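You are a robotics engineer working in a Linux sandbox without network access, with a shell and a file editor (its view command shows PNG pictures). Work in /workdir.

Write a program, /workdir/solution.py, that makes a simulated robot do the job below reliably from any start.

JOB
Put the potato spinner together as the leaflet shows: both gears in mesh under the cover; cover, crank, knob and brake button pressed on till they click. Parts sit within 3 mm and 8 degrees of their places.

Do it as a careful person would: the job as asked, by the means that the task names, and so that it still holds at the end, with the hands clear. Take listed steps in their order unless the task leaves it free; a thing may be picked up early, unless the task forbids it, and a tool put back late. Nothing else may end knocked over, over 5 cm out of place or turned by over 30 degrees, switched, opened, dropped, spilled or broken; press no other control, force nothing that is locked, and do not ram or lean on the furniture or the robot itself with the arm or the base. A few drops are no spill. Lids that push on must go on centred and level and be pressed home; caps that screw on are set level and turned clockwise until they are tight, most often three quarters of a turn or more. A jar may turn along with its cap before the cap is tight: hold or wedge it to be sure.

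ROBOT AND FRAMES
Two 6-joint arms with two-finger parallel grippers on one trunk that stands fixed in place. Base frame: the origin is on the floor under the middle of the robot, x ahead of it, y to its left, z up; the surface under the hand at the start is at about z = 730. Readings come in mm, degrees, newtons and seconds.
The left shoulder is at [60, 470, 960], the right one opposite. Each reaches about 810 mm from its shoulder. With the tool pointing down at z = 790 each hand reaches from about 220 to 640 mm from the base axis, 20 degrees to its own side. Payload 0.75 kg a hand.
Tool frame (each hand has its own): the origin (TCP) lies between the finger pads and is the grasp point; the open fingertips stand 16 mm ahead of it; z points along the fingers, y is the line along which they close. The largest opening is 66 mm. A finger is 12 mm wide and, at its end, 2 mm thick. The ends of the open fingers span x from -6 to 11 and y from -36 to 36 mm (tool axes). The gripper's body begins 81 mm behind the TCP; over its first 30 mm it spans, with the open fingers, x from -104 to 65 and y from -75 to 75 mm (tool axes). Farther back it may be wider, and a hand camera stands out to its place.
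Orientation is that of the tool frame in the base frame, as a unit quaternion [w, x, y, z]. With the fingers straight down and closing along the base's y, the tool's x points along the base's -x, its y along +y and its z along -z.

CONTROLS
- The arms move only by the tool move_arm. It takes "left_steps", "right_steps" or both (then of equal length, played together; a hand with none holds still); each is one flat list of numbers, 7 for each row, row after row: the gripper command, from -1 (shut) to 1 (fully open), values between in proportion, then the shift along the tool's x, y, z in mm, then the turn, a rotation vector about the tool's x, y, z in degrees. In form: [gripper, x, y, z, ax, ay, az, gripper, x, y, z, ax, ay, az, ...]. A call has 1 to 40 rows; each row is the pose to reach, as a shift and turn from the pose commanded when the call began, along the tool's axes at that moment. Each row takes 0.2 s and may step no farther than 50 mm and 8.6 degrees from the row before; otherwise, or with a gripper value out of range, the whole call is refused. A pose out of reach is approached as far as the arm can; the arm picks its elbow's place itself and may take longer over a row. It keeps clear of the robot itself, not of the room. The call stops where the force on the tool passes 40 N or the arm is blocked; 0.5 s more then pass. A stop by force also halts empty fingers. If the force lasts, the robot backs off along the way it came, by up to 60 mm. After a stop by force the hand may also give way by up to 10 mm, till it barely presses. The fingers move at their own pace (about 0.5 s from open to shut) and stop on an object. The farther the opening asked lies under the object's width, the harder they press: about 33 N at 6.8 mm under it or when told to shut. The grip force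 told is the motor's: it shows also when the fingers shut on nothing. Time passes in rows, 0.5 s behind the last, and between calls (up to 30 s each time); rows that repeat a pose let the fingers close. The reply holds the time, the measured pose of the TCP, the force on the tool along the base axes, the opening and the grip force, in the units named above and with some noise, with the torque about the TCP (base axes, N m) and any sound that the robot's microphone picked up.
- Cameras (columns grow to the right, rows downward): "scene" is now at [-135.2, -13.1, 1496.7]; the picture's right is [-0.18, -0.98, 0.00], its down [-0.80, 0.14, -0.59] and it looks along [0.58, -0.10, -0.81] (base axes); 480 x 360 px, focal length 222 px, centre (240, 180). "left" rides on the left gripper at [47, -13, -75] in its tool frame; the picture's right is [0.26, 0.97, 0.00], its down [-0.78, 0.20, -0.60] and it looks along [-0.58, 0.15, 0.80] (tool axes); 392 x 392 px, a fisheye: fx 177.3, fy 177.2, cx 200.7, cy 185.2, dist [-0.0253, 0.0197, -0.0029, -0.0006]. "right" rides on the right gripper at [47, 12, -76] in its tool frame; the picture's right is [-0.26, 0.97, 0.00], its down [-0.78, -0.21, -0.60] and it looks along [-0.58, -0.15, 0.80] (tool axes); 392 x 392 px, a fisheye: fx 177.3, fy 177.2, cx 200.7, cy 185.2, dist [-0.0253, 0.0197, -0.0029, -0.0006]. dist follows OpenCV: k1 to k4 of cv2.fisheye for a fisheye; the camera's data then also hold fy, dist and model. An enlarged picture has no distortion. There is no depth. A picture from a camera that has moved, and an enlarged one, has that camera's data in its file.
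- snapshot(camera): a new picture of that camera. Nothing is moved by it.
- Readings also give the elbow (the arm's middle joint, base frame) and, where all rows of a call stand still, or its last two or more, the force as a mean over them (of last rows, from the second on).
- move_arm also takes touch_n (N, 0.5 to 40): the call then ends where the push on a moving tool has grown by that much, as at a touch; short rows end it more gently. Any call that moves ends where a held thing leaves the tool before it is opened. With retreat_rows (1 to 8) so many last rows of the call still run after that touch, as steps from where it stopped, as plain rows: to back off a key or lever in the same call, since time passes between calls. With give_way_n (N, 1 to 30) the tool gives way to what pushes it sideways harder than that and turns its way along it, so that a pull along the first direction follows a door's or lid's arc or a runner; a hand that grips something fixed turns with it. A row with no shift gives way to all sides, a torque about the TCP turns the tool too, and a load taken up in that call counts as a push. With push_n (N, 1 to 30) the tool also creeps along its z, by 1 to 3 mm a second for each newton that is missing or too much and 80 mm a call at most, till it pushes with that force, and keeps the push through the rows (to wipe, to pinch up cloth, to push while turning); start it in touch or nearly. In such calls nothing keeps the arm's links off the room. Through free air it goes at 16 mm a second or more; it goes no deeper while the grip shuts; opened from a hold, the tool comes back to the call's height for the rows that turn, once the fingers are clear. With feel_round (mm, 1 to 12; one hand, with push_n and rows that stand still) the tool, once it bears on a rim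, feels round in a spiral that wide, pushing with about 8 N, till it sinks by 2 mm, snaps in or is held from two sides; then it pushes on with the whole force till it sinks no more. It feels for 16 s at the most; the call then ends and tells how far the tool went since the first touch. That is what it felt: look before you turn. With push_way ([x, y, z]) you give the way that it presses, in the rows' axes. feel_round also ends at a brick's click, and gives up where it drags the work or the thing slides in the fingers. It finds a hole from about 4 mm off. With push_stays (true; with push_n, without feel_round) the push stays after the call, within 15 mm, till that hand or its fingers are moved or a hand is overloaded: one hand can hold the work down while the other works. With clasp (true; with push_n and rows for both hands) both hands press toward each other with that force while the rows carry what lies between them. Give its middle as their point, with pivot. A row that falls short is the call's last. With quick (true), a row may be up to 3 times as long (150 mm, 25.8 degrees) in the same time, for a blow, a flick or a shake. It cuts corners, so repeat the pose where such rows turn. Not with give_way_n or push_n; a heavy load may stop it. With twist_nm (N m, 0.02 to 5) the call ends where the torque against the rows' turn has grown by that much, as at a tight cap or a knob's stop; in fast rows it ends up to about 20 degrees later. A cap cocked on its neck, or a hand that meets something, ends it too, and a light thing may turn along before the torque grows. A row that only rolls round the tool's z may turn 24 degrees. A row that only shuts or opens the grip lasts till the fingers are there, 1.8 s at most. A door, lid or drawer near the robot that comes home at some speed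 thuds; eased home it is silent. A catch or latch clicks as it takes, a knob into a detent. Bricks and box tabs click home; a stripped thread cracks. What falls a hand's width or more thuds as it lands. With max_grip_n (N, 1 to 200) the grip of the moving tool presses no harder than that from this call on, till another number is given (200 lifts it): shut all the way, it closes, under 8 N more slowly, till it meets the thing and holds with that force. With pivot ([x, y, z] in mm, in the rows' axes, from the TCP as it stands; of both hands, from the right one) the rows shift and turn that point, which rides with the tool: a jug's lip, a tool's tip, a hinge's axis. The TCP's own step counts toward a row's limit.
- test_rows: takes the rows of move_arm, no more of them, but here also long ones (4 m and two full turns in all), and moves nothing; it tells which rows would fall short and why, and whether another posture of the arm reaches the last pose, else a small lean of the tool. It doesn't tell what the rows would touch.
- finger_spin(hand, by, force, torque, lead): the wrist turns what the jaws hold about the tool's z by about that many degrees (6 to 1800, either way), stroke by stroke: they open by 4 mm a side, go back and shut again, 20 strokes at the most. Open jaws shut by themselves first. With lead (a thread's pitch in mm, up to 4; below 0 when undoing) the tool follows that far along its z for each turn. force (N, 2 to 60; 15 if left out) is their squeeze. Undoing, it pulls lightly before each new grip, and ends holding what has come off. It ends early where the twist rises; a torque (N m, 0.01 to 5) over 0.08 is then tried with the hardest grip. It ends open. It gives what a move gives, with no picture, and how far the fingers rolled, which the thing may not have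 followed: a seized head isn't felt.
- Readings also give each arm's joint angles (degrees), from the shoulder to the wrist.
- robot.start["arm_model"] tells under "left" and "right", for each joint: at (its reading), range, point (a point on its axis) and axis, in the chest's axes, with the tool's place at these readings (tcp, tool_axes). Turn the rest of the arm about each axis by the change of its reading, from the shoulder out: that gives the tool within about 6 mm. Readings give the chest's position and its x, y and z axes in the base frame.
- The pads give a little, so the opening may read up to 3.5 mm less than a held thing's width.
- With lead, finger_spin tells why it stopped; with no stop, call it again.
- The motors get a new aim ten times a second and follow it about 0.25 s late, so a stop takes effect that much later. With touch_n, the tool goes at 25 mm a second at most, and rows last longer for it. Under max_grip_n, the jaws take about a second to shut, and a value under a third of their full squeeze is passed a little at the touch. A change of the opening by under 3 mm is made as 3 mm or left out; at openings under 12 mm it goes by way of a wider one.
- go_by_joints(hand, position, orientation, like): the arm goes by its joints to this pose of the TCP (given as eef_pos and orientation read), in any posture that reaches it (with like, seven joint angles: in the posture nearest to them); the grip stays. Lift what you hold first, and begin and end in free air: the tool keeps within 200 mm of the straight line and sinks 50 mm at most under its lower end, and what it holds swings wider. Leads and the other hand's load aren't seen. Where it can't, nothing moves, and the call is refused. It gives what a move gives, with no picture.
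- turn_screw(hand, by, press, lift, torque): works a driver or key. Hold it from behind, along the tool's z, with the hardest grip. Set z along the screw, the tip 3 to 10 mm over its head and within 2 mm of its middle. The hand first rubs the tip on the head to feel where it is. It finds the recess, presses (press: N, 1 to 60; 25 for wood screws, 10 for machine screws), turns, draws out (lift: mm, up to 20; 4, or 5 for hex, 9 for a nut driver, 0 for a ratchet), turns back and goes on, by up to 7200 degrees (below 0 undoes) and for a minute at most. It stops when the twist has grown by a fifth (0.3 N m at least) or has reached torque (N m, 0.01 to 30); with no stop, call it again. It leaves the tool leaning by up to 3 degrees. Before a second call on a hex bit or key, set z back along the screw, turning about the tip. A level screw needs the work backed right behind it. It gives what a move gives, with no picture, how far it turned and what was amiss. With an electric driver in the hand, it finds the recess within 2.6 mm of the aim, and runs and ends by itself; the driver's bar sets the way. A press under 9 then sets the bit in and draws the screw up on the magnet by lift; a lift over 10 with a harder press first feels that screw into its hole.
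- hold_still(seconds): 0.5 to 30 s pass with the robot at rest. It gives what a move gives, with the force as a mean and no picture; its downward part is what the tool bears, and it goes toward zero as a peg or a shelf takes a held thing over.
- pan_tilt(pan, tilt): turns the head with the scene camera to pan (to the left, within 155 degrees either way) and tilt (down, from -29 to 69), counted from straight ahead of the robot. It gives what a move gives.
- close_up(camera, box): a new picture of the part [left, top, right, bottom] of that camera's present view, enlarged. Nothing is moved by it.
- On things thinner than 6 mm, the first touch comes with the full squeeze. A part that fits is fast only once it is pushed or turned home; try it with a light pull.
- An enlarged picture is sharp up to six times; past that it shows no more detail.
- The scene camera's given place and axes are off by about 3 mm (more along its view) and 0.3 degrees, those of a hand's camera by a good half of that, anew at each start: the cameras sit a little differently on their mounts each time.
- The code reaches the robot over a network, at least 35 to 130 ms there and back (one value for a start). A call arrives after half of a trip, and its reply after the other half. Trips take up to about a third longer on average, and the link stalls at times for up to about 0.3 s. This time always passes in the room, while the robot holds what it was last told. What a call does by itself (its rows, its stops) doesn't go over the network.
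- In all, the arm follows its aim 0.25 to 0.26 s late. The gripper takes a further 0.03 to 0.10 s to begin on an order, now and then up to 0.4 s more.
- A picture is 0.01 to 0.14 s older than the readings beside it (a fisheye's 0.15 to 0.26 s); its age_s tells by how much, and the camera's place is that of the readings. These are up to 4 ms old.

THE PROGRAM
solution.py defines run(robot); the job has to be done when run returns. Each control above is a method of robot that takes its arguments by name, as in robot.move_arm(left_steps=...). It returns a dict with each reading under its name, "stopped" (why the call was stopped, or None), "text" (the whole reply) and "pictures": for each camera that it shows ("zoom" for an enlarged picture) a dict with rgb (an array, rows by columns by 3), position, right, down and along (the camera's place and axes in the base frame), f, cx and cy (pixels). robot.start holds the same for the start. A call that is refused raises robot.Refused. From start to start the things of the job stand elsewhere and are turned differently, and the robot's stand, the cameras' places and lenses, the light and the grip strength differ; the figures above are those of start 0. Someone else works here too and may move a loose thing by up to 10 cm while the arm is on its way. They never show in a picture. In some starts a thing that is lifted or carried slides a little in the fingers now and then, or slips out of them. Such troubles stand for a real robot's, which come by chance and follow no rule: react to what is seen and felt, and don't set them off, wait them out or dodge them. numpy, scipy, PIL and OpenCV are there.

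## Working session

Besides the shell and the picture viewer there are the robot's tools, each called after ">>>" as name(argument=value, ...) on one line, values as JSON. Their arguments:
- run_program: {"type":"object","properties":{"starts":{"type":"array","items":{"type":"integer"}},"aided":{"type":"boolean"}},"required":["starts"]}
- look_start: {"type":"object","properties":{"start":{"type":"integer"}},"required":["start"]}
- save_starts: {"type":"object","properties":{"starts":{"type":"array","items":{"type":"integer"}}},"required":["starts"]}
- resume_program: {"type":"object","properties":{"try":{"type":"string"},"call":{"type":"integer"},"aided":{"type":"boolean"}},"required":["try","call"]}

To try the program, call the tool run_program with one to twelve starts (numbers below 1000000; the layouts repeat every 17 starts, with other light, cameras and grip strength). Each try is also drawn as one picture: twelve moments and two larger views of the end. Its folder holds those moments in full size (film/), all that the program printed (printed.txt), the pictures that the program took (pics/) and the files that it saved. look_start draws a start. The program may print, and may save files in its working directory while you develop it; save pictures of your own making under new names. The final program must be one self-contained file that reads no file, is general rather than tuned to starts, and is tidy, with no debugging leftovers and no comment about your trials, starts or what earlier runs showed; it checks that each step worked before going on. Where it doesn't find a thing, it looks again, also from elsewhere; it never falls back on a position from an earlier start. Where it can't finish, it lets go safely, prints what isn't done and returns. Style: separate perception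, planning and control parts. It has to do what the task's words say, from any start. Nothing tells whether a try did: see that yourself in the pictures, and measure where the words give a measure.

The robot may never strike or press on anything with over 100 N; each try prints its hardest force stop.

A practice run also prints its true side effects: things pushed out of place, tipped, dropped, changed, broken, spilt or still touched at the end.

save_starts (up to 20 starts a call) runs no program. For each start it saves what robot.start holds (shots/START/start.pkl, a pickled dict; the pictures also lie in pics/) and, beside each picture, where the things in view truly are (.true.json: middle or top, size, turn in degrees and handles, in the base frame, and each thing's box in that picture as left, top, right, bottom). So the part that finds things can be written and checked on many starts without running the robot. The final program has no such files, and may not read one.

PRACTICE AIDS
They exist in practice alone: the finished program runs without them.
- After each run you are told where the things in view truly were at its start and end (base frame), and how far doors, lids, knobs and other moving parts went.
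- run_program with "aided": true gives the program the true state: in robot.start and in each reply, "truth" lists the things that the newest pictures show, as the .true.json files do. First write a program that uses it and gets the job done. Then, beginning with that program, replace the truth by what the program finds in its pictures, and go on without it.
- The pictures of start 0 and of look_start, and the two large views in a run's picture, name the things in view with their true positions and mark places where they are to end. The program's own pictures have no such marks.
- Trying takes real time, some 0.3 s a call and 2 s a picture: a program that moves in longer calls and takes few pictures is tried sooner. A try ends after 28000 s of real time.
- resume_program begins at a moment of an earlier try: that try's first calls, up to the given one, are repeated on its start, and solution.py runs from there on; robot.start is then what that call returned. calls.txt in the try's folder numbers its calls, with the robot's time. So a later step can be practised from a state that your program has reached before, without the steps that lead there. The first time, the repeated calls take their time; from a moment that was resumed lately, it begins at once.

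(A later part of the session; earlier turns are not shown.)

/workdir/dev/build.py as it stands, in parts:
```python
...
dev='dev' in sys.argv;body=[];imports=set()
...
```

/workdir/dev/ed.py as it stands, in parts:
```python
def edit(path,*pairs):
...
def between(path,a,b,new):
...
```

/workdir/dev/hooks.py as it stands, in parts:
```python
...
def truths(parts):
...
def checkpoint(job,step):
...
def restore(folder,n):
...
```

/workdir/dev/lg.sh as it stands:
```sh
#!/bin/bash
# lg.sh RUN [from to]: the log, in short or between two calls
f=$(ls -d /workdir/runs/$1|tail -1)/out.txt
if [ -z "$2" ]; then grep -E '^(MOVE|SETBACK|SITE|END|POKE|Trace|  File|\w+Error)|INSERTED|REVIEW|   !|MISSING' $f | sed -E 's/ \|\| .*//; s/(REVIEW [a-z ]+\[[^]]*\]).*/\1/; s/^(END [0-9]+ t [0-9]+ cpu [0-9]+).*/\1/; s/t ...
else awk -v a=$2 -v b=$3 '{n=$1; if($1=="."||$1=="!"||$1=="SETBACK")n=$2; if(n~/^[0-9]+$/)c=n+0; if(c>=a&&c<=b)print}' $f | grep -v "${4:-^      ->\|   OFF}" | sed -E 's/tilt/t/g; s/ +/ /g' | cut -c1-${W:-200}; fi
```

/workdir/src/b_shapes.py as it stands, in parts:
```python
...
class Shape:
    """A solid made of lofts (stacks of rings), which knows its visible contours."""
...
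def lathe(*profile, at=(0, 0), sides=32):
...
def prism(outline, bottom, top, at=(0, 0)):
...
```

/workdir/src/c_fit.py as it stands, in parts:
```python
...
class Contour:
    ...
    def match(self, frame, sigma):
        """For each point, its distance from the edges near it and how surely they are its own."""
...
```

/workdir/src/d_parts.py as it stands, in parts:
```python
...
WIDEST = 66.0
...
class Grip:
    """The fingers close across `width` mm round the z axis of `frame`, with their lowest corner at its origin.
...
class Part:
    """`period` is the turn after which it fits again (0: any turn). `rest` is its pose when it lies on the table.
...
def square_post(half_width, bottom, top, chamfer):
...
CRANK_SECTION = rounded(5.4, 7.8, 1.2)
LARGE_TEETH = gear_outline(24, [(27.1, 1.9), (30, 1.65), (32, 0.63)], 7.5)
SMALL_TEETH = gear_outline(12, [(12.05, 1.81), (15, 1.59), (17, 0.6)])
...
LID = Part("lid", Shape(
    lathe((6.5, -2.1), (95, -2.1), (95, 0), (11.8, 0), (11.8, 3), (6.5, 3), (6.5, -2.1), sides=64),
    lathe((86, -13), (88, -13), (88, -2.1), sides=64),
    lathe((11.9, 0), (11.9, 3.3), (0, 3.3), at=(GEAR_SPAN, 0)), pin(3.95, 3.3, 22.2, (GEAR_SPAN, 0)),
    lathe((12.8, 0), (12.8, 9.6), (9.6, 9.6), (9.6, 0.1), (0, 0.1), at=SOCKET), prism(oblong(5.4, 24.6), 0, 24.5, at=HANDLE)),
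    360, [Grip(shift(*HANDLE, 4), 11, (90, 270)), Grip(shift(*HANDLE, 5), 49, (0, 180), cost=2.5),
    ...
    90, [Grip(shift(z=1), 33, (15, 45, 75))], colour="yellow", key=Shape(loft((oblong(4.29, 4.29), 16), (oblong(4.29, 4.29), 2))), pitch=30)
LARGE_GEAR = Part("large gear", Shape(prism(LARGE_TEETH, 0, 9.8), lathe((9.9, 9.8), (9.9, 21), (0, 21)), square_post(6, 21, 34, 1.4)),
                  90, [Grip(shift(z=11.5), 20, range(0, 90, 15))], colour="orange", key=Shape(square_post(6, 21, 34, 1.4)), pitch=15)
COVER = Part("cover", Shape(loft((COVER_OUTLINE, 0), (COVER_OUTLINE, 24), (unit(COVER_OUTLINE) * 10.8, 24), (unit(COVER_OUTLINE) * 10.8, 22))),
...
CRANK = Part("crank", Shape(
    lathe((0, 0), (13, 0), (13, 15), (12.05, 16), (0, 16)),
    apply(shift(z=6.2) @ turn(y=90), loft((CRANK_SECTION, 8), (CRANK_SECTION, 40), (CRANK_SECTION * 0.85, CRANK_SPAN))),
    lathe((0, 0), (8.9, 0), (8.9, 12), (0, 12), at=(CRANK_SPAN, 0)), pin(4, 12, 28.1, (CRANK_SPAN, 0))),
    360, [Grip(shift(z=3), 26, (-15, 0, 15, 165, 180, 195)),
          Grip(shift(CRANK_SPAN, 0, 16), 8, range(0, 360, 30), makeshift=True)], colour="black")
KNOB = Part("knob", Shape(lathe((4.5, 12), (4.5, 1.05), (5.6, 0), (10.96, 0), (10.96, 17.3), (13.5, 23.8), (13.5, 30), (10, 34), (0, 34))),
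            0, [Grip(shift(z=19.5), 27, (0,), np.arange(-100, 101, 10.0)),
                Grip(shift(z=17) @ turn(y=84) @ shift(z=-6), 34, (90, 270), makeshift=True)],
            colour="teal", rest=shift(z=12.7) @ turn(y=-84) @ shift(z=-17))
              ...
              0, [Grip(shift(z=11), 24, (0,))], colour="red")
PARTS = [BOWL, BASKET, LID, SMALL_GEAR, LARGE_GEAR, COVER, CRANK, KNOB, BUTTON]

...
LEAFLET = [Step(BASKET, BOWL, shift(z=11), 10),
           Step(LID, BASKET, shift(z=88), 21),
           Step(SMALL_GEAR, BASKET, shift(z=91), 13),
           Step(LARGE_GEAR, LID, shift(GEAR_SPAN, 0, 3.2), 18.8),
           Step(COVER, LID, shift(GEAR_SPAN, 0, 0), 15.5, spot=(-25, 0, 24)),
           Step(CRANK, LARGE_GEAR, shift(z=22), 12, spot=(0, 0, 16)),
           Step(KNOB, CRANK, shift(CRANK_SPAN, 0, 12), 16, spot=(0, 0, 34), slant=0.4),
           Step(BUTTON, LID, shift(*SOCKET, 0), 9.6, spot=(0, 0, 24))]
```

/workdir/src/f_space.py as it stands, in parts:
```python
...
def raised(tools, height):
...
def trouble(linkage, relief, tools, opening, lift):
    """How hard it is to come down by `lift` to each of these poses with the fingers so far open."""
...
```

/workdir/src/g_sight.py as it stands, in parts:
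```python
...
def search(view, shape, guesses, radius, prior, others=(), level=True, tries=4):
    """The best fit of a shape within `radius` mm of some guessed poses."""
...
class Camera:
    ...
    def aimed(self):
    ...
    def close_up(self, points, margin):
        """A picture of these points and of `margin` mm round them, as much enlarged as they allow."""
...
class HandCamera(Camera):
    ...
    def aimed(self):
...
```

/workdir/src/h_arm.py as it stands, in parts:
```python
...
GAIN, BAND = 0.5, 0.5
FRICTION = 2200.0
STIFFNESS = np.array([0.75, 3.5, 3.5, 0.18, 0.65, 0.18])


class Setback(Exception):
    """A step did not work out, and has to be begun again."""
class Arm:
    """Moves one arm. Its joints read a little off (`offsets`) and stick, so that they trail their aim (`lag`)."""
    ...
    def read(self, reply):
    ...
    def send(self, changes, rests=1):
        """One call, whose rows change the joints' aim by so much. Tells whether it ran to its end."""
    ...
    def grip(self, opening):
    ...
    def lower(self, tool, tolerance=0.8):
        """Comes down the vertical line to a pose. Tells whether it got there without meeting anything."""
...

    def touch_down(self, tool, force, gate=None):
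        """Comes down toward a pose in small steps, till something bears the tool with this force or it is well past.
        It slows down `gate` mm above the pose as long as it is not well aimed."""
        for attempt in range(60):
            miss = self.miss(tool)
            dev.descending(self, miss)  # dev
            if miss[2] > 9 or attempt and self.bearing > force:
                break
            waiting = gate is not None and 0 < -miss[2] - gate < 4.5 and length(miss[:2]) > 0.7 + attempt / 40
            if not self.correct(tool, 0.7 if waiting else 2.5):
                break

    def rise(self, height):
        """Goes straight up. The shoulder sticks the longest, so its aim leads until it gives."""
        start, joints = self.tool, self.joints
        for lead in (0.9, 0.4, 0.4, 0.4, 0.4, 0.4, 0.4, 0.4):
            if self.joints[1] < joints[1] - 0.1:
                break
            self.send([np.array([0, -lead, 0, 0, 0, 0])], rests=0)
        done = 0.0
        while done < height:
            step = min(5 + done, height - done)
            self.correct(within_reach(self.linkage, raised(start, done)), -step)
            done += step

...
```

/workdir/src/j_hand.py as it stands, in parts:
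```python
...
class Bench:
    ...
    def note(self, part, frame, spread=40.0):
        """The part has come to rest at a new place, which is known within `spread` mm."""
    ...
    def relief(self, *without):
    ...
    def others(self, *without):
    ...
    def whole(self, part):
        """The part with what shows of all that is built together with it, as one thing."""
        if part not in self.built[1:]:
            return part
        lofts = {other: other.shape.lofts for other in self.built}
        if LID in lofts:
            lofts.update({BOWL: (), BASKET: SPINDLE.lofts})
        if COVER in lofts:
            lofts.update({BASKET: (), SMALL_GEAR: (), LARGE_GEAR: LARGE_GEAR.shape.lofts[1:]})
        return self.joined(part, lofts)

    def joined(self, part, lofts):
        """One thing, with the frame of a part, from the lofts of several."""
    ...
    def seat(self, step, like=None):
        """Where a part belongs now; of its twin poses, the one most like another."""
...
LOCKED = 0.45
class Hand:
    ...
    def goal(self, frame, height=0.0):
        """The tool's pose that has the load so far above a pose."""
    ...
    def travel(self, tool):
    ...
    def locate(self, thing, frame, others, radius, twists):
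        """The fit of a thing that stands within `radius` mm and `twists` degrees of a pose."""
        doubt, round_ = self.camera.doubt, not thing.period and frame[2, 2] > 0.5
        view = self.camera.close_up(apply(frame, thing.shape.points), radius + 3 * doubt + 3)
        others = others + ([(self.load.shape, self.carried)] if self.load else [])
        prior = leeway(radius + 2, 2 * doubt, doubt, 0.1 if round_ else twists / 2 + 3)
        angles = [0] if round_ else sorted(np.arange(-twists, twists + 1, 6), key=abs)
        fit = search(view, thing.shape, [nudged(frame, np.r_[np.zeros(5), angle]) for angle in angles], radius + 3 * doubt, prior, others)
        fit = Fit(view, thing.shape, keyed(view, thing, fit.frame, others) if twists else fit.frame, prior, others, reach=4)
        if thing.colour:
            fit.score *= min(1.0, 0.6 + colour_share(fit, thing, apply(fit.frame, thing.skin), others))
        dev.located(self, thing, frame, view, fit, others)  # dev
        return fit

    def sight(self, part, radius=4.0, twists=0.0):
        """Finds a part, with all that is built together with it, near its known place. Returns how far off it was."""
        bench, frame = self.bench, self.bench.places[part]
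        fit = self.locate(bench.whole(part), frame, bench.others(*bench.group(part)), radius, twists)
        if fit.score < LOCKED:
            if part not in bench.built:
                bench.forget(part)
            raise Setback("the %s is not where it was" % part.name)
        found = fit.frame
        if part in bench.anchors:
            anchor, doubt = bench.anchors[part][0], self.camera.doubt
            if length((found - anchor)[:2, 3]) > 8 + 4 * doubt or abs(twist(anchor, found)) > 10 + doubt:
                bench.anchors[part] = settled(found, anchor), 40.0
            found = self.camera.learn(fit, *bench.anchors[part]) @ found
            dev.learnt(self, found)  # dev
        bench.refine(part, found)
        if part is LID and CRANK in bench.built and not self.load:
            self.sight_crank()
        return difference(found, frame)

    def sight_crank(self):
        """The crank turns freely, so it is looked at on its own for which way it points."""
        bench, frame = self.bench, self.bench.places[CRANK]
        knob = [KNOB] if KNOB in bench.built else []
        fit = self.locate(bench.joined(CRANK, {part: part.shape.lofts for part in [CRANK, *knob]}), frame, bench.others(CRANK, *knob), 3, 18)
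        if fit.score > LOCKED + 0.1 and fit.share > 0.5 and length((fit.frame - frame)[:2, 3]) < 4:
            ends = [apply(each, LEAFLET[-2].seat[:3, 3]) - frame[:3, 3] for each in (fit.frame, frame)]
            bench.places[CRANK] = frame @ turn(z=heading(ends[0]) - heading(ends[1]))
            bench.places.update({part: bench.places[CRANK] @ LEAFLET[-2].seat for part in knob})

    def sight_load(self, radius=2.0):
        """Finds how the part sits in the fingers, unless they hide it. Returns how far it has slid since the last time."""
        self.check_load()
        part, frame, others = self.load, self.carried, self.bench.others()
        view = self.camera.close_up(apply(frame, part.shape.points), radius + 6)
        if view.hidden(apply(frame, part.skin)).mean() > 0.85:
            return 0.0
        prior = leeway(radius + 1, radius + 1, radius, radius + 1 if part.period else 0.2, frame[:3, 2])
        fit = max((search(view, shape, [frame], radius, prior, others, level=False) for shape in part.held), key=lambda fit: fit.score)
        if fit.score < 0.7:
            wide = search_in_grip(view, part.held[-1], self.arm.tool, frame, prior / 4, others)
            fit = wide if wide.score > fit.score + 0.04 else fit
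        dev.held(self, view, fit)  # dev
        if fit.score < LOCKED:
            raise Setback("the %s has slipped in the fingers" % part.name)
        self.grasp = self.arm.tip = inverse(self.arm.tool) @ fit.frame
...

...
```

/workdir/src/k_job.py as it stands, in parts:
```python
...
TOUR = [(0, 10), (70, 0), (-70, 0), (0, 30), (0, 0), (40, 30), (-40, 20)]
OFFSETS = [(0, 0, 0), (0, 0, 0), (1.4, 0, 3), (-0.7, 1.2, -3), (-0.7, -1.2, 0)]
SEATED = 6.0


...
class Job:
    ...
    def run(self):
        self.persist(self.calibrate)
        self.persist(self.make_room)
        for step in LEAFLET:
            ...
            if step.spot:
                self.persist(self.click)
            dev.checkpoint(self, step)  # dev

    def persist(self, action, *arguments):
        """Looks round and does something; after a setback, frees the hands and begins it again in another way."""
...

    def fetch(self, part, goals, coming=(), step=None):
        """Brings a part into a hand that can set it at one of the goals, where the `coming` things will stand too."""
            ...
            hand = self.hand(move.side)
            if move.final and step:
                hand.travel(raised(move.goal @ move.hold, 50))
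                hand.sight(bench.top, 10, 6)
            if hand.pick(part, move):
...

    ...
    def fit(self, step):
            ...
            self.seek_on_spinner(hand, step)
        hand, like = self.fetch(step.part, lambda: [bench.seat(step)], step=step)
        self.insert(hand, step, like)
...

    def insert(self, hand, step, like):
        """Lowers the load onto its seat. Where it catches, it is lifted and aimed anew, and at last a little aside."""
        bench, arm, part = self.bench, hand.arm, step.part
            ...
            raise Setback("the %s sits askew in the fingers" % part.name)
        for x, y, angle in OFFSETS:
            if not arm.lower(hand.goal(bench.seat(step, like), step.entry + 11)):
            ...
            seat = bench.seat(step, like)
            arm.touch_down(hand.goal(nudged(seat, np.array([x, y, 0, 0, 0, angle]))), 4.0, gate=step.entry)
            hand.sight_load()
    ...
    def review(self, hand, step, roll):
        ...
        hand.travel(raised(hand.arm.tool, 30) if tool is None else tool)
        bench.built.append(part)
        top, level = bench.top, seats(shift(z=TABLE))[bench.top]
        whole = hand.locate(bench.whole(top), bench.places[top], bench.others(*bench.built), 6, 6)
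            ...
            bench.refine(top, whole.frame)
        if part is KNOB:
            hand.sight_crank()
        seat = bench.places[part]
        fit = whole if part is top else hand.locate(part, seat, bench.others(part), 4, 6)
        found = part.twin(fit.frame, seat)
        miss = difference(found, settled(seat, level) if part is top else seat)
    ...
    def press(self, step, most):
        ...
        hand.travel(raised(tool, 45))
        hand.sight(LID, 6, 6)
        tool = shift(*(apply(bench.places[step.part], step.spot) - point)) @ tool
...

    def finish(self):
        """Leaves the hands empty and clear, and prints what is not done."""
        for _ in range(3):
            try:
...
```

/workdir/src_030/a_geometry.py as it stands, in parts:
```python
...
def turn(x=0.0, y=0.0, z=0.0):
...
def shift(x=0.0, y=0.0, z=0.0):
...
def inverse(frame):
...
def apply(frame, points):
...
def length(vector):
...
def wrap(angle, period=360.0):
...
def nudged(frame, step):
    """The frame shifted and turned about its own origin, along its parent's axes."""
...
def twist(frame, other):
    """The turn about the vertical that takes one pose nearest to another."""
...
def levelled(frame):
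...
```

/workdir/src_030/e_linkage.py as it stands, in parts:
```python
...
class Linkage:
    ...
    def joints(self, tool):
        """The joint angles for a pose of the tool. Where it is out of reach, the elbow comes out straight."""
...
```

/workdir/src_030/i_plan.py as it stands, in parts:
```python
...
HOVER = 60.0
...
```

View /workdir/runs/031_start19/film.png

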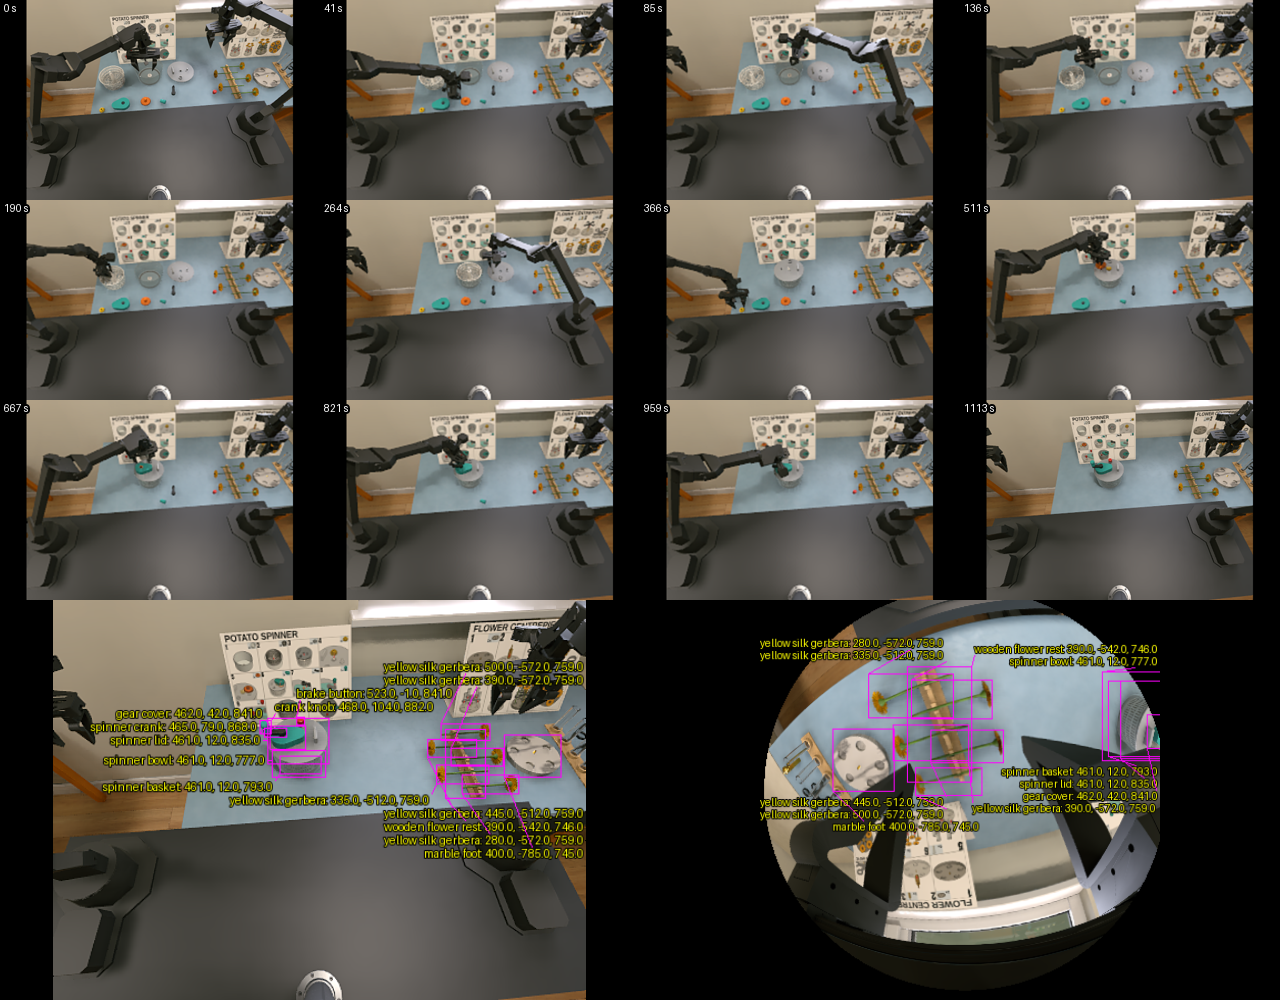

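```bash
cd /workdir; grep -E 'REVIEW (large|cover|crank)|SETBACK 734' runs/031_start15/out.txt | sed -E 's/bowl.*\| lid/lid/' | cut -c1-260; dev/lg.sh 031_start15 590 655 '^      ->\|^      \.'; dev/lg.sh 031_start15 618 640 | grep '^ \.' ; dev/lg.sh 031_start23 850 905 | cut -c1-120
```

```text
   REVIEW large gear [-0.6  0.5  2.2 -0.2 -0.4  0.1] lid [469, 2] y101 t0 z816 | small gear [468, 2] y101 t0 z832 | large gear [461, 47] y-79 t0 z832
   REVIEW cover [-0.6  0.1  1.2  0.5  0.3  0.8] lid [469, 2] y101 t0 z816 | small gear [469, 2] y101 t0 z832 | large gear [461, 46] y-79 t0 z832 | cover [463, 31] y101 t0 z830
SETBACK 734 the crank does not go on || lid [469, 1] y101 t0 z816 | small gear [468, 1] y101 t0 z832 | large gear [460, 46] y-82 t0 z832 | cover [464, 31] y101 t0 z829 | crank [457, 65] y101 t0 z881 | knob [279, -195] y-142 t84 z727 | brake button [377, -140] 
   REVIEW crank [-0.4  0.6  2.8 -0.7 -0.2 -3. ] lid [469, 1] y101 t0 z816 | small gear [468, 1] y100 t0 z832 | large gear [461, 46] y-82 t0 z832 | cover [463, 31] y101 t0 z829 | crank [458, 66] y98 t0 z855
591 l sight lid v100 score 0.70 n 246 share 0.55 [472.6 -3.2 827. ] t [-0.1 0.1] yaw 99.3 d [-0.2 0.1 -1. 0.1 -0.1 -0.1]
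592 l held crank v101 score 0.72 n 474 [465.7 42.1 875.4] t [0.1 0.3] yaw 99.2 d [ 0. 0.3 -1.4 0.1 0.2 -0. ] gap 24.6
601 l held crank v102 score 0.71 n 474 [466.5 41. 864.2] t [0.1 0. ] yaw 99.5 d [ 0.1 -0.4 1.1 0.3 0. 0.1] gap 24.6
 INSERTED crank [ 1.2 -0.8 11.9 -0. 0.1 0.1]
616 l sight lid v103 score 0.71 n 235 share 0.53 [472.7 -3.7 828.2] t [-0.1 0.1] yaw 99.3 d [ 0. -0.4 1. 0. -0. -0. ]
617 l held crank v104 score 0.72 n 477 [465.1 42.2 875.6] t [-0.1 0.4] yaw 99.8 d [-0.3 -0.1 -0. 0.1 0.1 0.1] gap 24.6
630 l held crank v105 score 0.71 n 478 [466.1 41.2 863.7] t [-0.1 -0.3] yaw 99.5 d [ 0.1 0.3 -0.1 0.7 0.4 0.2] gap 24.6
 INSERTED crank [ 0.7 -0.2 10.4 0.3 -0.1 0.1]
649 l sight lid v106 score 0.70 n 233 share 0.53 [472.7 -4.1 828.1] t [-0.2 0.1] yaw 99.3 d [ 0. -0.3 -0.1 -0.1 -0.1 -0.1]
650 l held crank v107 score 0.72 n 479 [464.9 42.2 873.7] t [-0.4 -0.1] yaw 99.4 d [-0. -0.3 0.2 0.1 -0.3 0.1] gap 24.6
 . 618 [ 0.2 -0.6 -21.8 0.4 0.1 -0.4] F [ 5. -4. 0.] b -4
 . 619 [ 0.5 -0.6 -21.8 0.4 0.1 -0.2] F [-3. 2. -0.] b -4
 . 620 [ 0.6 -0.5 -21.8 0.3 0. -0.1] F [-4. 5. 2.] b -2
 . 621 [ 0.5 0. -20. 0.4 0.1 -0.3] F [-4. 4. 2.] b -2
 . 622 [ -1. 0.9 -20.4 0.7 0.5 -0.3] F [-1. 2. 3.] b -1
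 . 623 [ -0.2 1.1 -16.7 0.4 0.3 0.3] F [-3. 4. 1.] b -3
 . 624 [ -0.7 1.3 -15.6 0.4 0.5 0.3] F [-2. 1. 1.] b -3
 . 625 [ 0.1 0.6 -14.1 0.4 0.4 0.3] F [ 2. -1. 2.] b -2
 . 626 [ -0.3 0.8 -13.6 0.3 0.4 0.3] F [ 0. -2. 3.] b -1
 . 627 [ -0.2 0.4 -11.3 0.2 0.4 0.2] F [ 1. -1. 2.] b -2
 . 628 [ -0.3 0.1 -10.6 0.2 0.4 0.1] F [-1. 2. 6.] b 2
 . 629 [ -0.6 0.5 -10.5 0.4 0.5 0.1] F [ 1. -1. 10.] b 7
852 LOOK v130 t 1125 cpu 62
POKE knob left 0.003155389745296971
854 l sight lid v131 score 0.64 n 343 share 0.75 [353.2 -12.5 827. ] t [0.2 0.3] yaw 79.6 d [-0.8 -1. -2. -0.3 0.2 -0.3]
855 l sight crank v132 score 0.73 n 633 share 0.93 [359.9 34.6 856.4] t [1.1 1.7] yaw 80.1 d [-1.7 1.9 4.3 -1.3 0.7 -2.7
 . 862 [-0.4 0.4 -8.3 0.1 0.3 -0.1] F [ 0. -1. 2.] b -2
 . 863 [-0.7 0.5 -7. 0.1 0.4 -0.1] F [ 1. -1. 3.] b -1
 . 864 [-1. 1. -4.4 0.1 0.4 -0.1] F [ 0. -0. 3.] b -2
 . 865 [-1. 0.9 -2.4 0.3 0.5 -0.1] F [ 3. -5. 8.] b 4
 . 866 [ 0.6 1.8 -2.3 0.5 0. -0.2] F [1. 1. 8.] b 4
 . 867 [ 1.5 3. -2.2 0.8 -0.2 -0.4] F [ 1. 4. 11.] b 6
 . 868 [ 3.1 5.1 -2. 1.3 -0.6 -0.5] F [ 4. 2. 15.] b 11
 . 869 [ 3.3 5.2 -1.9 1.3 -0.6 -0.6] F [ 4. 5. 18.] b 13
 . 870 [ 4.1 5.9 -2.2 1.9 -1. -1. ] F [ 4. 8. 21.] b 16
 . 871 [ 4.6 6.1 -2.1 2.1 -1.2 -1.1] F [ 5. 9. 24.] b 20
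POKE knob left 0.003231930314442877
879 l sight lid v133 score 0.65 n 352 share 0.77 [352.1 -14.3 828.1] t [0.4 1.4] yaw 79.6 d [-1.2 -1.7 -0.9 -1.4 0.4 0. 
880 l sight crank v134 score 0.76 n 618 share 0.92 [359.3 32. 856.3] t [0.9 2. ] yaw 82.4 d [-1.3 0.4 4.2 -0.6 0.4 -0.2]
 . 890 [ 0.4 -0.7 -8.4 -0.3 -0.4 -0.1] F [-8. 8. -1.] b -6
 . 891 [ 0. -0.4 -6.1 -0.5 -0.4 -0.1] F [-6. 8. -2.] b -6
 . 892 [-1.8 1.5 -5.8 -0. -0.1 -0.1] F [-5. 5. 0.] b -4
 . 893 [-2.2 2. -4.3 0.3 0.1 -0.1] F [ 2. -2. 3.] b -2
 . 894 [-2.3 1.8 -3.2 0.4 0.4 -0.1] F [ 6. -6. 7.] b 2
 . 895 [ 0.3 3. -2.9 0.9 0.1 -0.1] F [ 2. -0. 8.] b 3
 . 896 [ 0.9 3.6 -2.8 1.1 0. -0.2] F [ 5. -2. 12.] b 7
 . 897 [ 1.8 4.2 -2.7 1.4 -0.2 -0.5] F [ 2. 5. 14.] b 9
 . 898 [ 2.4 4.8 -2.8 1.8 -0.8 -0.7] F [ 4. 5. 17.] b 12
 . 899 [ 3.1 5.2 -2.9 2.2 -0.8 -0.8] F [ 5. 6. 20.] b 16
 . 900 [ 3.8 5.5 -2.9 2.2 -1. -0.9] F [ 2. 12. 22.] b 17
 . 901 [ 4.8 6.1 -2.9 2.4 -1.4 -1.2] F [ 4. 12. 25.] b 20
 . 902 [ 5.7 6.3 -3.1 2.6 -1.8 -1.4] F [ 2. 18. 28.] b 24
 ! 903 l [366. 78. 915.] F [ 0. -3. 1.] heard: snap
== checkpoint 909 knob ['cover', 'crank', 'knob']
```

```bash
cd /workdir; dev/lg.sh 031_start38; grep -E 'SETBACK' runs/031_start38/out.txt | sed -E 's/\|\|.*\| (crank [^|]*)\| (knob [^|]*).*/|| \1 \2/' | cut -c1-200
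```

```text
SITE [430. -20.] -69.99999999999999
MOVE knob right final w27 0.5 [253.3 -68.6 752.8] t [-4.4 0.3] yaw -7.5 > [ 376. -441. 754.7] t [-2.8 2.8] yaw -45.0
MOVE bowl right final w3 0.1 [374.8 -31.8 818.9] t [ 5.1 -2.5] yaw -118.6 > [341.4 -2.8 817.9] t [ 5.9 -1. ] yaw -100.0
MOVE basket left final w23 1.0 [465.3 186.6 806.1] t [-12.9 -14.2] yaw 50.0 > [427.4 -16.4 814.6] t [ 15. -12.6] yaw 140.0
 INSERTED basket [ 0.6 -0.6 0.7 -0.4 -0.5 -0.5]
 REVIEW basket [0. 0. 0.7 0.1 0.2 0. ]
MOVE lid right final w11 3.6 [ 493.9 -323.4 765. ] t [ -1.1 -19.7] yaw 86.6 > [409.6 36.2 850.6] t [18.4 6.7] yaw -160.1
 ! 275 r [ 490. -325. 857.] F [-4. -1. -0.] stopped in row 5 (right hand): the held thing left the tool; the commanded pose is now the measured one
SETBACK 275 the lid has fallen out of the fingers
MOVE lid right final w11 6.5 [ 501.3 -323.9 764.6] t [ -0.2 -19.6] yaw 89.5 > [411.7 34.3 850.5] t [18.5 6.4] yaw -161.0
 INSERTED lid [ 1.3 -0. -1.2 -0.5 0.3 -0.2]
 REVIEW lid [ 0. 0. -1.9 -0.1 -0.5 0. ]
MOVE small gear right final w33 0.7 [ 277.5 -160.4 749.7] t [-10.3 0.7] yaw -4.6 > [433.1 -16.2 850.1] t [8.2 5.6] yaw -145.8
 INSERTED small gear [ 0.1 1.1 3.1 0.3 -0. -0.4]
 REVIEW small gear [-1.7 -1.1 3.6 -0.5 0.5 1.6]
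MOVE large gear right final w20 3.0 [272.9 6.2 757.3] t [0.6 0.8] yaw 158.4 > [447.3 -58.4 859.7] t [-0. 0.] yaw -26.8
 INSERTED large gear [ 0.4 0.2 1.1 0.2 -0.1 -0.6]
 REVIEW large gear [ 0.2 0.1 0.8 0.2 0.5 -0.3]
MOVE cover left final w53 2.1 [306.5 207. 751.7] t [-19.6 6.1] yaw 164.7 > [432.1 -14.5 850.6] t [ 6.4 -18.5] yaw -71.0
 INSERTED cover [ 0.8 -1.4 2.9 -1.4 -0.2 0.5]
 REVIEW cover [-0.2 -0.3 0.9 0.2 -0.1 -0.2]
POKE cover right 0.43006168690194724
 ! 594 r [444. -35. 872.] F [-1. -2. 21.] heard: snap
MOVE crank right final w26 0.6 [ 300.8 -284.5 750.7] t [ 3.2 -9.3] yaw -69.6 > [449.3 -64.3 873.7] t [-0.5 9.9] yaw 93.0
 ! 643 r [ 306. -280. 854.] F [-2. -2. 0.] stopped in row 8 (right hand): the held thing left the tool; the commanded pose is now the measured one
SETBACK 643 the crank has fallen out of the fingers
 MISSING crank crank [255, -320] y-11 t90 z725
 REVIEW crank [-3.8 6.6 0.7 0.1 0.2 4.2]
MOVE crank right stop w8 6.4 [ 232.5 -319.8 762.6] t [-19.2 3.7] yaw 169.1 > [ 405.1 -267.8 762.6] t [-9.8 17. ] yaw 120.0
SETBACK 681 the crank is not where it was
 MISSING crank crank [255, -320] y-11 t90 z725
 REVIEW crank [-2.4 -4. -0.4 -0.6 0. -4.3]
MOVE crank right final w26 5.1 [ 329.6 -483. 750.1] t [2.8 9.6] yaw -106.1 > [448.5 -60.9 874.3] t [-3.1 9.5] yaw -71.9
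SETBACK 724 the crank is not where it was
 MISSING crank crank [255, -320] y-11 t90 z725
 REVIEW crank [-7.4 -1.1 0.5 -0. -0.3 -5.8]
SETBACK 788 the crank is nowhere to be seen
 MISSING crank crank [255, -320] y-11 t90 z725
 REVIEW crank [-3.2 2. -0.3 -0.2 0. 6.5]
MOVE crank right stop w26 4.0 [ 281.1 -311.2 749.6] t [ -7.4 -18.2] yaw -112.0 > [ 416.3 -310.9 749.6] t [-5.1 18.9] yaw 105.0
SETBACK 845 the crank is not where it was
 MISSING crank crank [255, -320] y-11 t90 z725
 REVIEW crank [-5.3 -5. -0.6 -0.1 0.3 7.6]
SETBACK 913 the crank is nowhere to be seen
END 919 t 1217 cpu 133
SETBACK 275 the lid has fallen out of the fingers || crank [287, -270] y127 t0 z730  knob [364, -433] y73 t84 z725 
SETBACK 643 the crank has fallen out of the fingers || crank [255, -320] y-11 t90 z725  knob [364, -433] y73 t84 z725 
SETBACK 681 the crank is not where it was || crank [255, -320] y-11 t90 z725  knob [364, -433] y73 t84 z725 
SETBACK 724 the crank is not where it was || crank [255, -320] y-11 t90 z725  knob [364, -433] y73 t84 z725 
SETBACK 788 the crank is nowhere to be seen || crank [255, -320] y-11 t90 z725  knob [364, -433] y73 t84 z725 
SETBACK 845 the crank is not where it was || crank [255, -320] y-11 t90 z725  knob [364, -433] y73 t84 z725 
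SETBACK 913 the crank is nowhere to be seen || crank [255, -320] y-11 t90 z725  knob [364, -433] y73 t84 z725 
```

```bash
cd /workdir; python - <<'E'
import re,glob,numpy as np
for d in sorted(glob.glob('runs/031*')):
    L=open(d+'/out.txt').read().split('\n');o=[]
    for i,l in enumerate(L):
        m=re.match(r'\s+INSERTED ([a-z ]+) \[(.*)\]',l)
        if m and float(m[2].split()[2])>6 and not (d.endswith('15') and m[1]=='crank'):
            tr=[re.match(r'\s+\. (\d+) \[(.*?)\]',x) for x in L[i-9:i]];tr=[(t[1],np.array(t[2].split(),float)) for t in tr if t]
            print(d[9:],m[1],tr[-1][0],m[2],'|',' '.join('%.1f,%.1f,%.0f'%tuple(t[1][:3]) for t in tr[-6:]))
print()
for d in sorted(glob.glob('runs/031*')):
    L=open(d+'/out.txt').read().split('\n');o=[]
    for i,l in enumerate(L):
        if l.startswith('POKE'):
            j=i+1
            while not re.match('POKE|==|MOVE|SETB|\d+ LOOK',L[j]):j+=1
            tr=[re.match(r'\s+\. (\d+) \[(.*?)\] F \[(.*?)\]',x) for x in L[i:j]];tr=[t for t in tr if t]
            x=np.array(tr[-1][2].split(),float);F=np.array(tr[-1][3].split(),float)
            o.append('%s %.1f z%.1f F%.0f'%(l.split()[1],np.hypot(*x[:2]),x[2],np.linalg.norm(F)))
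    print(d[9:],' | '.join(o))
E
```

```text
start15 knob 997  1.4  1.8 12.9  0.3 -1.2  0.2 | 0.1,-1.1,-12 -0.3,-1.2,-12 -0.8,-1.5,-12 -0.5,-1.4,-12 -0.4,-1.5,-12 -0.4,-1.6,-12
start19 large gear 370  0.4 -0.  18.2  0.1  0.2  0.4 | -0.6,-0.2,-28 -0.6,0.2,-25 -0.1,-0.4,-22 -0.2,-0.3,-19 -0.5,0.1,-18 -0.7,0.0,-18
start19 large gear 395 -0.2 -0.2 17.8  0.2  0.2  0.5 | 0.3,0.4,-21 -0.6,1.4,-19 -0.6,1.4,-19 -0.6,1.4,-19 -0.0,0.5,-18 -0.1,0.6,-18
start19 large gear 424  1.7 -1.1 19.6  0.1  0.1  3.2 | 0.9,-3.2,-24 -0.3,-1.7,-21 0.5,-0.1,-20 -0.0,0.7,-20 -0.1,0.7,-20 -0.3,0.7,-20
start25 brake button 876  0.6  1.1 10.7  0.6 -0.1 -0.  | 0.0,-1.6,-15 0.1,-1.5,-12 0.1,-1.2,-11 0.0,-1.2,-10 -0.3,-1.5,-10 -0.2,-1.4,-10
start29 knob 786 -1.1 -2.  14.9  0.  -0.5 -0.3 | -0.3,-0.2,-20 -0.5,0.0,-19 -0.9,0.5,-16 0.7,0.7,-15 0.6,1.8,-15 0.6,2.1,-15
start29 knob 815 -1.5 -1.6 14.2 -0.4  0.3 -0.3 | 0.8,0.8,-18 1.0,1.0,-16 -0.0,0.8,-16 -0.6,0.7,-15 1.3,1.0,-14 1.1,1.6,-14
start29 knob 846 -0.2 -1.5 15.6 -0.4  0.3  2.5 | 0.1,1.4,-18 -0.2,2.0,-18 -0.3,1.9,-17 1.2,1.8,-16 1.1,2.0,-15 0.9,2.0,-15

start15 cover 0.6 z-1.3 F21 | crank 1.2 z-1.4 F21 | knob 2.4 z0.1 F16
start16 cover 0.2 z-1.3 F20 | crank 0.9 z-2.2 F24 | knob 5.3 z-1.3 F19
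start19 cover 2.3 z-2.9 F23 | crank 0.3 z-2.7 F22 | knob 3.0 z-2.4 F15
start23 cover 1.1 z-1.3 F24 | crank 0.8 z-0.4 F24 | knob 7.6 z-2.1 F26 | knob 8.5 z-3.1 F33
start24 cover 0.7 z-0.8 F21 | crank 0.1 z-1.9 F23 | knob 3.6 z0.6 F20
start25 cover 1.1 z-3.5 F20 | crank 0.2 z-2.9 F21 | knob 4.3 z-0.1 F19 | brake 1.2 z-0.7 F11
start26 cover 0.5 z-2.1 F27 | crank 0.8 z-1.9 F20 | knob 4.8 z-1.5 F17 | brake 0.3 z-3.9 F7
start27 cover 0.4 z0.6 F24 | crank 0.5 z0.9 F27 | knob 2.3 z-1.2 F19
start29 cover 1.8 z-2.6 F22 | crank 0.9 z-2.2 F24 | knob 2.2 z-0.6 F22
start3 cover 0.2 z1.4 F22 | crank 0.7 z0.2 F22 | knob 3.9 z1.4 F15
start38 cover 0.4 z-3.1 F21
start39 cover 2.5 z-2.5 F22 | crank 1.0 z-2.2 F23 | knob 2.9 z-2.0 F18 | brake 0.5 z-0.0 F11<stdin>:15: SyntaxWarning: invalid escape sequence '\d'
```

```bash
cd /workdir; grep -l 'heard: .*pop' runs/03*/out.txt; cp -r src src_031; cd dev; python - <<'E'
from ed import *
edit('src/h_arm.py',
('''        It slows down `gate` mm above the pose as long as it is not well aimed."""''','''        It slows down `gate` mm above the pose as long as it is not well aimed, and gives way to what guides it."""'''),
('''            waiting = gate is not None and 0 < -miss[2] - gate < 4.5 and length(miss[:2]) > 0.7 + attempt / 40
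''','''            guided = attempt and self.bearing > 0.5
            if guided:
                tool = shift(*-miss[:2]) @ tool
            waiting = not guided and 0 < -miss[2] - gate < 4.5 and length(miss[:2]) > 0.7 + attempt / 40
'''),
('gate=None','gate=np.inf'),
('''    def rise(self''','''    def stir(self, radius, angle):
        """Takes the working point round and back, and rocks it about the vertical, with the push that it has."""
        aim, rows = self.joints + self.lag, []
        for share in np.linspace(0, np.pi, 17)[1:]:
            aside = radius * min(1.0, 2.5 * np.sin(share)) * np.array([np.cos(3 * share), np.sin(3 * share)])
            step = np.r_[aside, 0, 0, 0, angle * np.sin(2 * share)]
            rows.append(self.linkage.joints(nudged(self.linkage.tool(aim) @ self.tip, step) @ inverse(self.tip)) - aim)
        self.send(rows)

    def work_in(self, tool, entry, angle):
        """Lowers the load to a pose, with which it engages `entry` mm above. Where it catches, it is stirred till it sinks."""
        self.touch_down(tool, 4.0, gate=entry)
        for radius in (2.0, 3.0, 4.0):
            height = -self.miss(tool)[2]
            if height < SEATED:
                break
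            self.stir(radius, angle * radius)
            miss = self.miss(tool)
            dev.note('   stirred', miss.round(1), self.force.round(0))  # dev
            if -miss[2] < height - 1.5:
                tool = nudged(tool @ self.tip, -miss * [1, 1, 0, 0, 0, 1]) @ inverse(self.tip)
            if self.bearing < 4:
                self.touch_down(tool, 4.0)

    def rise(self'''),
('FRICTION = 2200.0\n','FRICTION = 2200.0\nSEATED = 6.0\n'))
edit('src/d_parts.py',('spot=(0, 0, 34), slant','spot=(2.5, 0, 34), slant'),
('''PARTS = [''','''STRADDLE = Grip(shift(z=22), 27, (-20, 0, 20, 160, 180, 200))
PARTS = ['''))
between('src/j_hand.py','    def sight_crank','    def sight_load','''    def sight_turn(self, part):
        """The large gear and the crank turn freely, so each is looked at on its own for which way it points."""
        bench, frame = self.bench, self.bench.places[part]
        lofts = {part: GEAR_POST if part is LARGE_GEAR else part.shape.lofts}
        if KNOB in bench.built:
            lofts[KNOB] = KNOB.shape.lofts
        for twists in (12, part.period / 2):
            fit = self.locate(bench.joined(part, lofts), frame, bench.others(*lofts), 3, twists)
            if fit.score > LOCKED + 0.1 and length((fit.frame - frame)[:2, 3]) < 5:
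                change = frame @ turn(z=wrap(twist(frame, fit.frame), part.period)) @ inverse(frame)
                bench.places.update({each: change @ bench.places[each] for each in lofts})
                return
        raise Setback("the %s cannot be made out" % part.name)

    def sight_base(self, step, radius):
        """Finds the spinner, and on it the part that is to take another."""
        self.sight(self.bench.top, radius, 6)
        if step.base in (LARGE_GEAR, CRANK):
            self.sight_turn(step.base)

''')
edit('src/j_hand.py',
('''        if part is LID and CRANK in bench.built and not self.load:
            self.sight_crank()
''',''),
('LARGE_GEAR: LARGE_GEAR.shape.lofts[1:]','LARGE_GEAR: GEAR_POST'),
('''        view = self.camera.close_up(apply(frame, thing.shape.points), radius + 3 * doubt + 3)
''','''        angles = [0] if round_ else sorted(np.arange(-twists, twists + 1, 6), key=abs)
        guesses = [nudged(frame, np.r_[np.zeros(5), angle]) for angle in angles]
        view = self.camera.close_up(np.concatenate([apply(guess, thing.shape.points) for guess in guesses]), radius + 3 * doubt + 2)
'''),
('''        angles = [0] if round_ else sorted(np.arange(-twists, twists + 1, 6), key=abs)
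        fit = search(view, thing.shape, [nudged(frame, np.r_[np.zeros(5), angle]) for angle in angles], radius + 3 * doubt, prior, others)
''','''        fit = search(view, thing.shape, guesses, radius + 3 * doubt, prior, others)
'''),
('0.1 if round_ else twists / 2 + 3','0.1 if round_ else min(twists / 2 + 3, 10)'))
edit('src/d_parts.py',
('''LARGE_GEAR = Part("large gear", Shape(prism(LARGE_TEETH, 0, 9.8), lathe((9.9, 9.8), (9.9, 21), (0, 21)), square_post(6, 21, 34, 1.4)),
                  90, [Grip(shift(z=11.5), 20, range(0, 90, 15))], colour="orange", key=Shape(square_post(6, 21, 34, 1.4)), pitch=15)''',
'''LARGE_GEAR = Part("large gear", Shape(prism(LARGE_TEETH, 0, 9.8), *GEAR_POST),
                  90, [Grip(shift(z=11.5), 20, range(0, 90, 15))], colour="orange", key=Shape(GEAR_POST[1]), pitch=15)'''),
('LARGE_TEETH = ','GEAR_POST = [lathe((9.9, 9.8), (9.9, 21), (0, 21)), square_post(6, 21, 34, 1.4)]\nLARGE_TEETH = '))
edit('src/k_job.py',
('SEATED = 6.0\n',''),
('OFFSETS = [(0, 0, 0), (0, 0, 0), (1.4, 0, 3), (-0.7, 1.2, -3), (-0.7, -1.2, 0)]\n',''),
('hand.sight(bench.top, 10, 6)','hand.sight_base(step, 10)'),
('hand.sight(LID, 6, 6)','hand.sight_base(step, 6)'),
('hand.sight_crank()','hand.sight_turn(CRANK)'),
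('''                self.persist(self.click)
''','''                self.persist(self.click)
            if step.part is KNOB:
                self.persist(self.straighten)
'''),
('Where it catches, it is lifted and aimed anew, and at last a little aside.','Where it does not go on, it is lifted and aimed anew.'),
('for x, y, angle in OFFSETS:','for _ in range(3):'),
('arm.touch_down(hand.goal(nudged(seat, np.array([x, y, 0, 0, 0, angle]))), 4.0, gate=step.entry)','arm.work_in(hand.goal(seat), step.entry, 1.5 if part.period else 0.0)'),
('''    def finish(self):''','''    def straighten(self):
        """Turns the crank till it points straight outward, by shutting the fingers on the knob where that is to go."""
        bench, last = self.bench, np.inf

        def aim():
            angle = twist(bench.places[LID], bench.places[CRANK])
            hub = levelled(bench.places[CRANK])
            return angle, hub @ turn(z=-np.clip(angle, -15, 15)) @ inverse(bench.places[CRANK]) @ bench.places[KNOB]

        while True:
            costs = {side: trouble(linkage, bench.relief(KNOB), aim()[1] @ STRADDLE.holds, WIDEST, HOVER)
                     for side, linkage in self.linkages.items()}
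            side = min(costs, key=lambda side: costs[side].min())
            hand, hold = self.hand(side), STRADDLE.holds[costs[side].argmin()]
            hand.travel(raised(aim()[1] @ hold, 40))
            hand.sight(LID, 6, 6)
            hand.sight_turn(CRANK)
            angle, knob = aim()
            dev.note('STRAIGHTEN', side, round(angle, 1), dev.truths([LID, CRANK]))  # dev
            if abs(angle) < 2 or last - 0.5 < abs(angle) < 4:
                return
            if abs(angle) > last - 0.5 or np.isinf(costs[side].min()):
                raise Setback("the crank does not turn outward")
            if hand.arm.lower(knob @ hold):
                hand.arm.grip(STRADDLE.width - 2)
                hand.arm.grip(STRADDLE.opening)
                change = knob @ inverse(bench.places[KNOB])
                bench.places.update({part: change @ bench.places[part] for part in (CRANK, KNOB)})
            hand.arm.rise(30)
            last = abs(angle)

    def finish(self):'''))
E
grep -n checkpoint ../runs/031_start19/out.txt ../runs/031_start15/out.txt; cat build.py; ls s*.py | tr '\n' ' '
```

```text
../runs/031_start19/out.txt:99:== checkpoint 172 basket []
../runs/031_start19/out.txt:140:== checkpoint 257 lid []
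../runs/031_start19/out.txt:176:== checkpoint 324 small gear []
../runs/031_start19/out.txt:256:== checkpoint 476 large gear []
../runs/031_start19/out.txt:310:== checkpoint 578 cover ['cover']
../runs/031_start19/out.txt:359:== checkpoint 681 crank ['cover', 'crank']
../runs/031_start19/out.txt:427:== checkpoint 831 knob ['cover', 'crank', 'knob']
../runs/031_start19/out.txt:466:== checkpoint 909 brake button ['cover', 'crank', 'knob', 'brake button']
../runs/031_start15/out.txt:102:== checkpoint 184 basket []
../runs/031_start15/out.txt:139:== checkpoint 265 lid []
../runs/031_start15/out.txt:174:== checkpoint 330 small gear []
../runs/031_start15/out.txt:212:== checkpoint 400 large gear []
../runs/031_start15/out.txt:278:== checkpoint 544 cover ['cover']
../runs/031_start15/out.txt:481:== checkpoint 937 crank ['cover', 'crank']
../runs/031_start15/out.txt:555:== checkpoint 1078 knob ['cover', 'crank', 'knob']
../runs/031_start15/out.txt:594:== checkpoint 1154 brake button ['cover', 'crank', 'knob', 'brake button']
"build.py [dev]: concatenates src into solution.py; with 'dev' the logging lines stay in"
import re,sys
ORDER='a_geometry d0_rig b_shapes d_parts c_fit g_sight g_survey e_linkage f_space i_plan h_arm j_hand k_job'.split()
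import os
dev='dev' in sys.argv;body=[];imports=set()
for n in ORDER:
    if not os.path.exists('/workdir/src/%s.py'%n):continue
    lines=[]
    for l in open('/workdir/src/%s.py'%n).read().split('\n'):
        if re.match(r'from [a-z]0?_\w+ import \*',l) or l.startswith('import hooks'):continue
        if re.match(r'(import|from) ',l):imports.add(l);continue
        if l.endswith('# dev') and not dev:continue
        lines.append(l)
    body.append('\n'.join(lines).strip('\n'))
std=sorted(i for i in imports if i.split()[1] in('re','copy','itertools','contextlib'));rest=sorted(imports-set(std),key=lambda l:(l.startswith('from'),l))
head=open('/workdir/src/header.txt').read()+'\n'+'\n'.join(std)+'\n\n'+'\n'.join(rest)+'\n\n'
text=head+'\n\n\n'.join(body)+'\n'
if dev:
    text='import os;os.environ["OMP_NUM_THREADS"]=os.environ["OPENBLAS_NUM_THREADS"]="1"\n'+text+'''
import sys,types;sys.path.insert(0,'/workdir/dev');cv2.setNumThreads(1)
_m=types.ModuleType('whole');_m.__dict__.update(globals())
for _n in %r+['whole']:sys.modules[_n]=_m
for _v in list(globals().values()):
    if isinstance(_v,type) and _v.__module__==__name__:_v.__module__='whole'
import hooks as dev,rec,traceback
_run=run
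def run(robot):
    dev.R=rec.Rec(robot)
    try:%s
    except Exception:rec.P(traceback.format_exc());raise
    finally:dev.close()
'''%(ORDER,'exec(%r,globals())'%open(sys.argv[2]).read() if len(sys.argv)>2 else '_run(dev.R)')
open('/workdir/solution.py','w').write(text)
sheet.py st.py 
```

```bash
cd /workdir/dev; python - <<'E'
from ed import *
edit('src/j_hand.py',
('''    def sight_base(self, step, radius):
        """Finds the spinner, and on it the part that is to take another."""
        self.sight(self.bench.top, radius, 6)
        if step.base in (LARGE_GEAR, CRANK):
            self.sight_turn(step.base)
''','''    def sight_base(self, part):
        """Finds the spinner, with all that bears on where a part belongs."""
        self.sight(self.bench.top, 8, 6)
        if part in (CRANK, KNOB):
            self.sight_turn(CRANK if CRANK in self.bench.built else LARGE_GEAR)
'''))
edit('src/k_job.py',
('hand.sight_base(step, 10)','hand.sight_base(part)'),
('hand.sight_base(step, 6)','hand.sight_base(step.part)'),
('''            hand.sight(LID, 6, 6)
            hand.sight_turn(CRANK)
''','''            hand.sight_base(KNOB)
'''),
('''        if part is KNOB:
            hand.sight_turn(CRANK)
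''',''),
('''        bench.built.append(part)
''','''        if part is KNOB:
            hand.sight_base(part)
            bench.places[part] = bench.seat(step)
        bench.built.append(part)
'''),
('def fetch(self, part, goals, coming=(), step=None):','def fetch(self, part, goals, coming=(), to_seat=False):'),
('if move.final and step:','if move.final and to_seat:'),
('step=step)','to_seat=True)'))
E
cat > s_off.py <<'E'
job=dev.restore('031_start19',324)
_w=Arm.work_in;rng=np.random.default_rng(1)
def w(self,tool,entry,angle):
    a=rng.random()*6.28;o=np.r_[2.3*np.cos(a),2.3*np.sin(a),0,0,0,rng.choice([-3,3])*(angle>0)]
    dev.note('   ! offset',o.round(1))
    _w(self,nudged(tool@self.tip,o)@inverse(self.tip),entry,angle)
Arm.work_in=w
for step in LEAFLET[3:]:
    job.persist(job.fit,step)
    if step.spot: job.persist(job.click)
    if step.part is KNOB: job.persist(job.straighten)
    dev.checkpoint(job,step)
job.finish()
E
cd ..; python dev/build.py dev dev/s_off.py; sed -i 's/INSERTED|REVIEW|/INSERTED|REVIEW|STRAIGHTEN|stirred|/' dev/lg.sh
```

```text
(no output)
```

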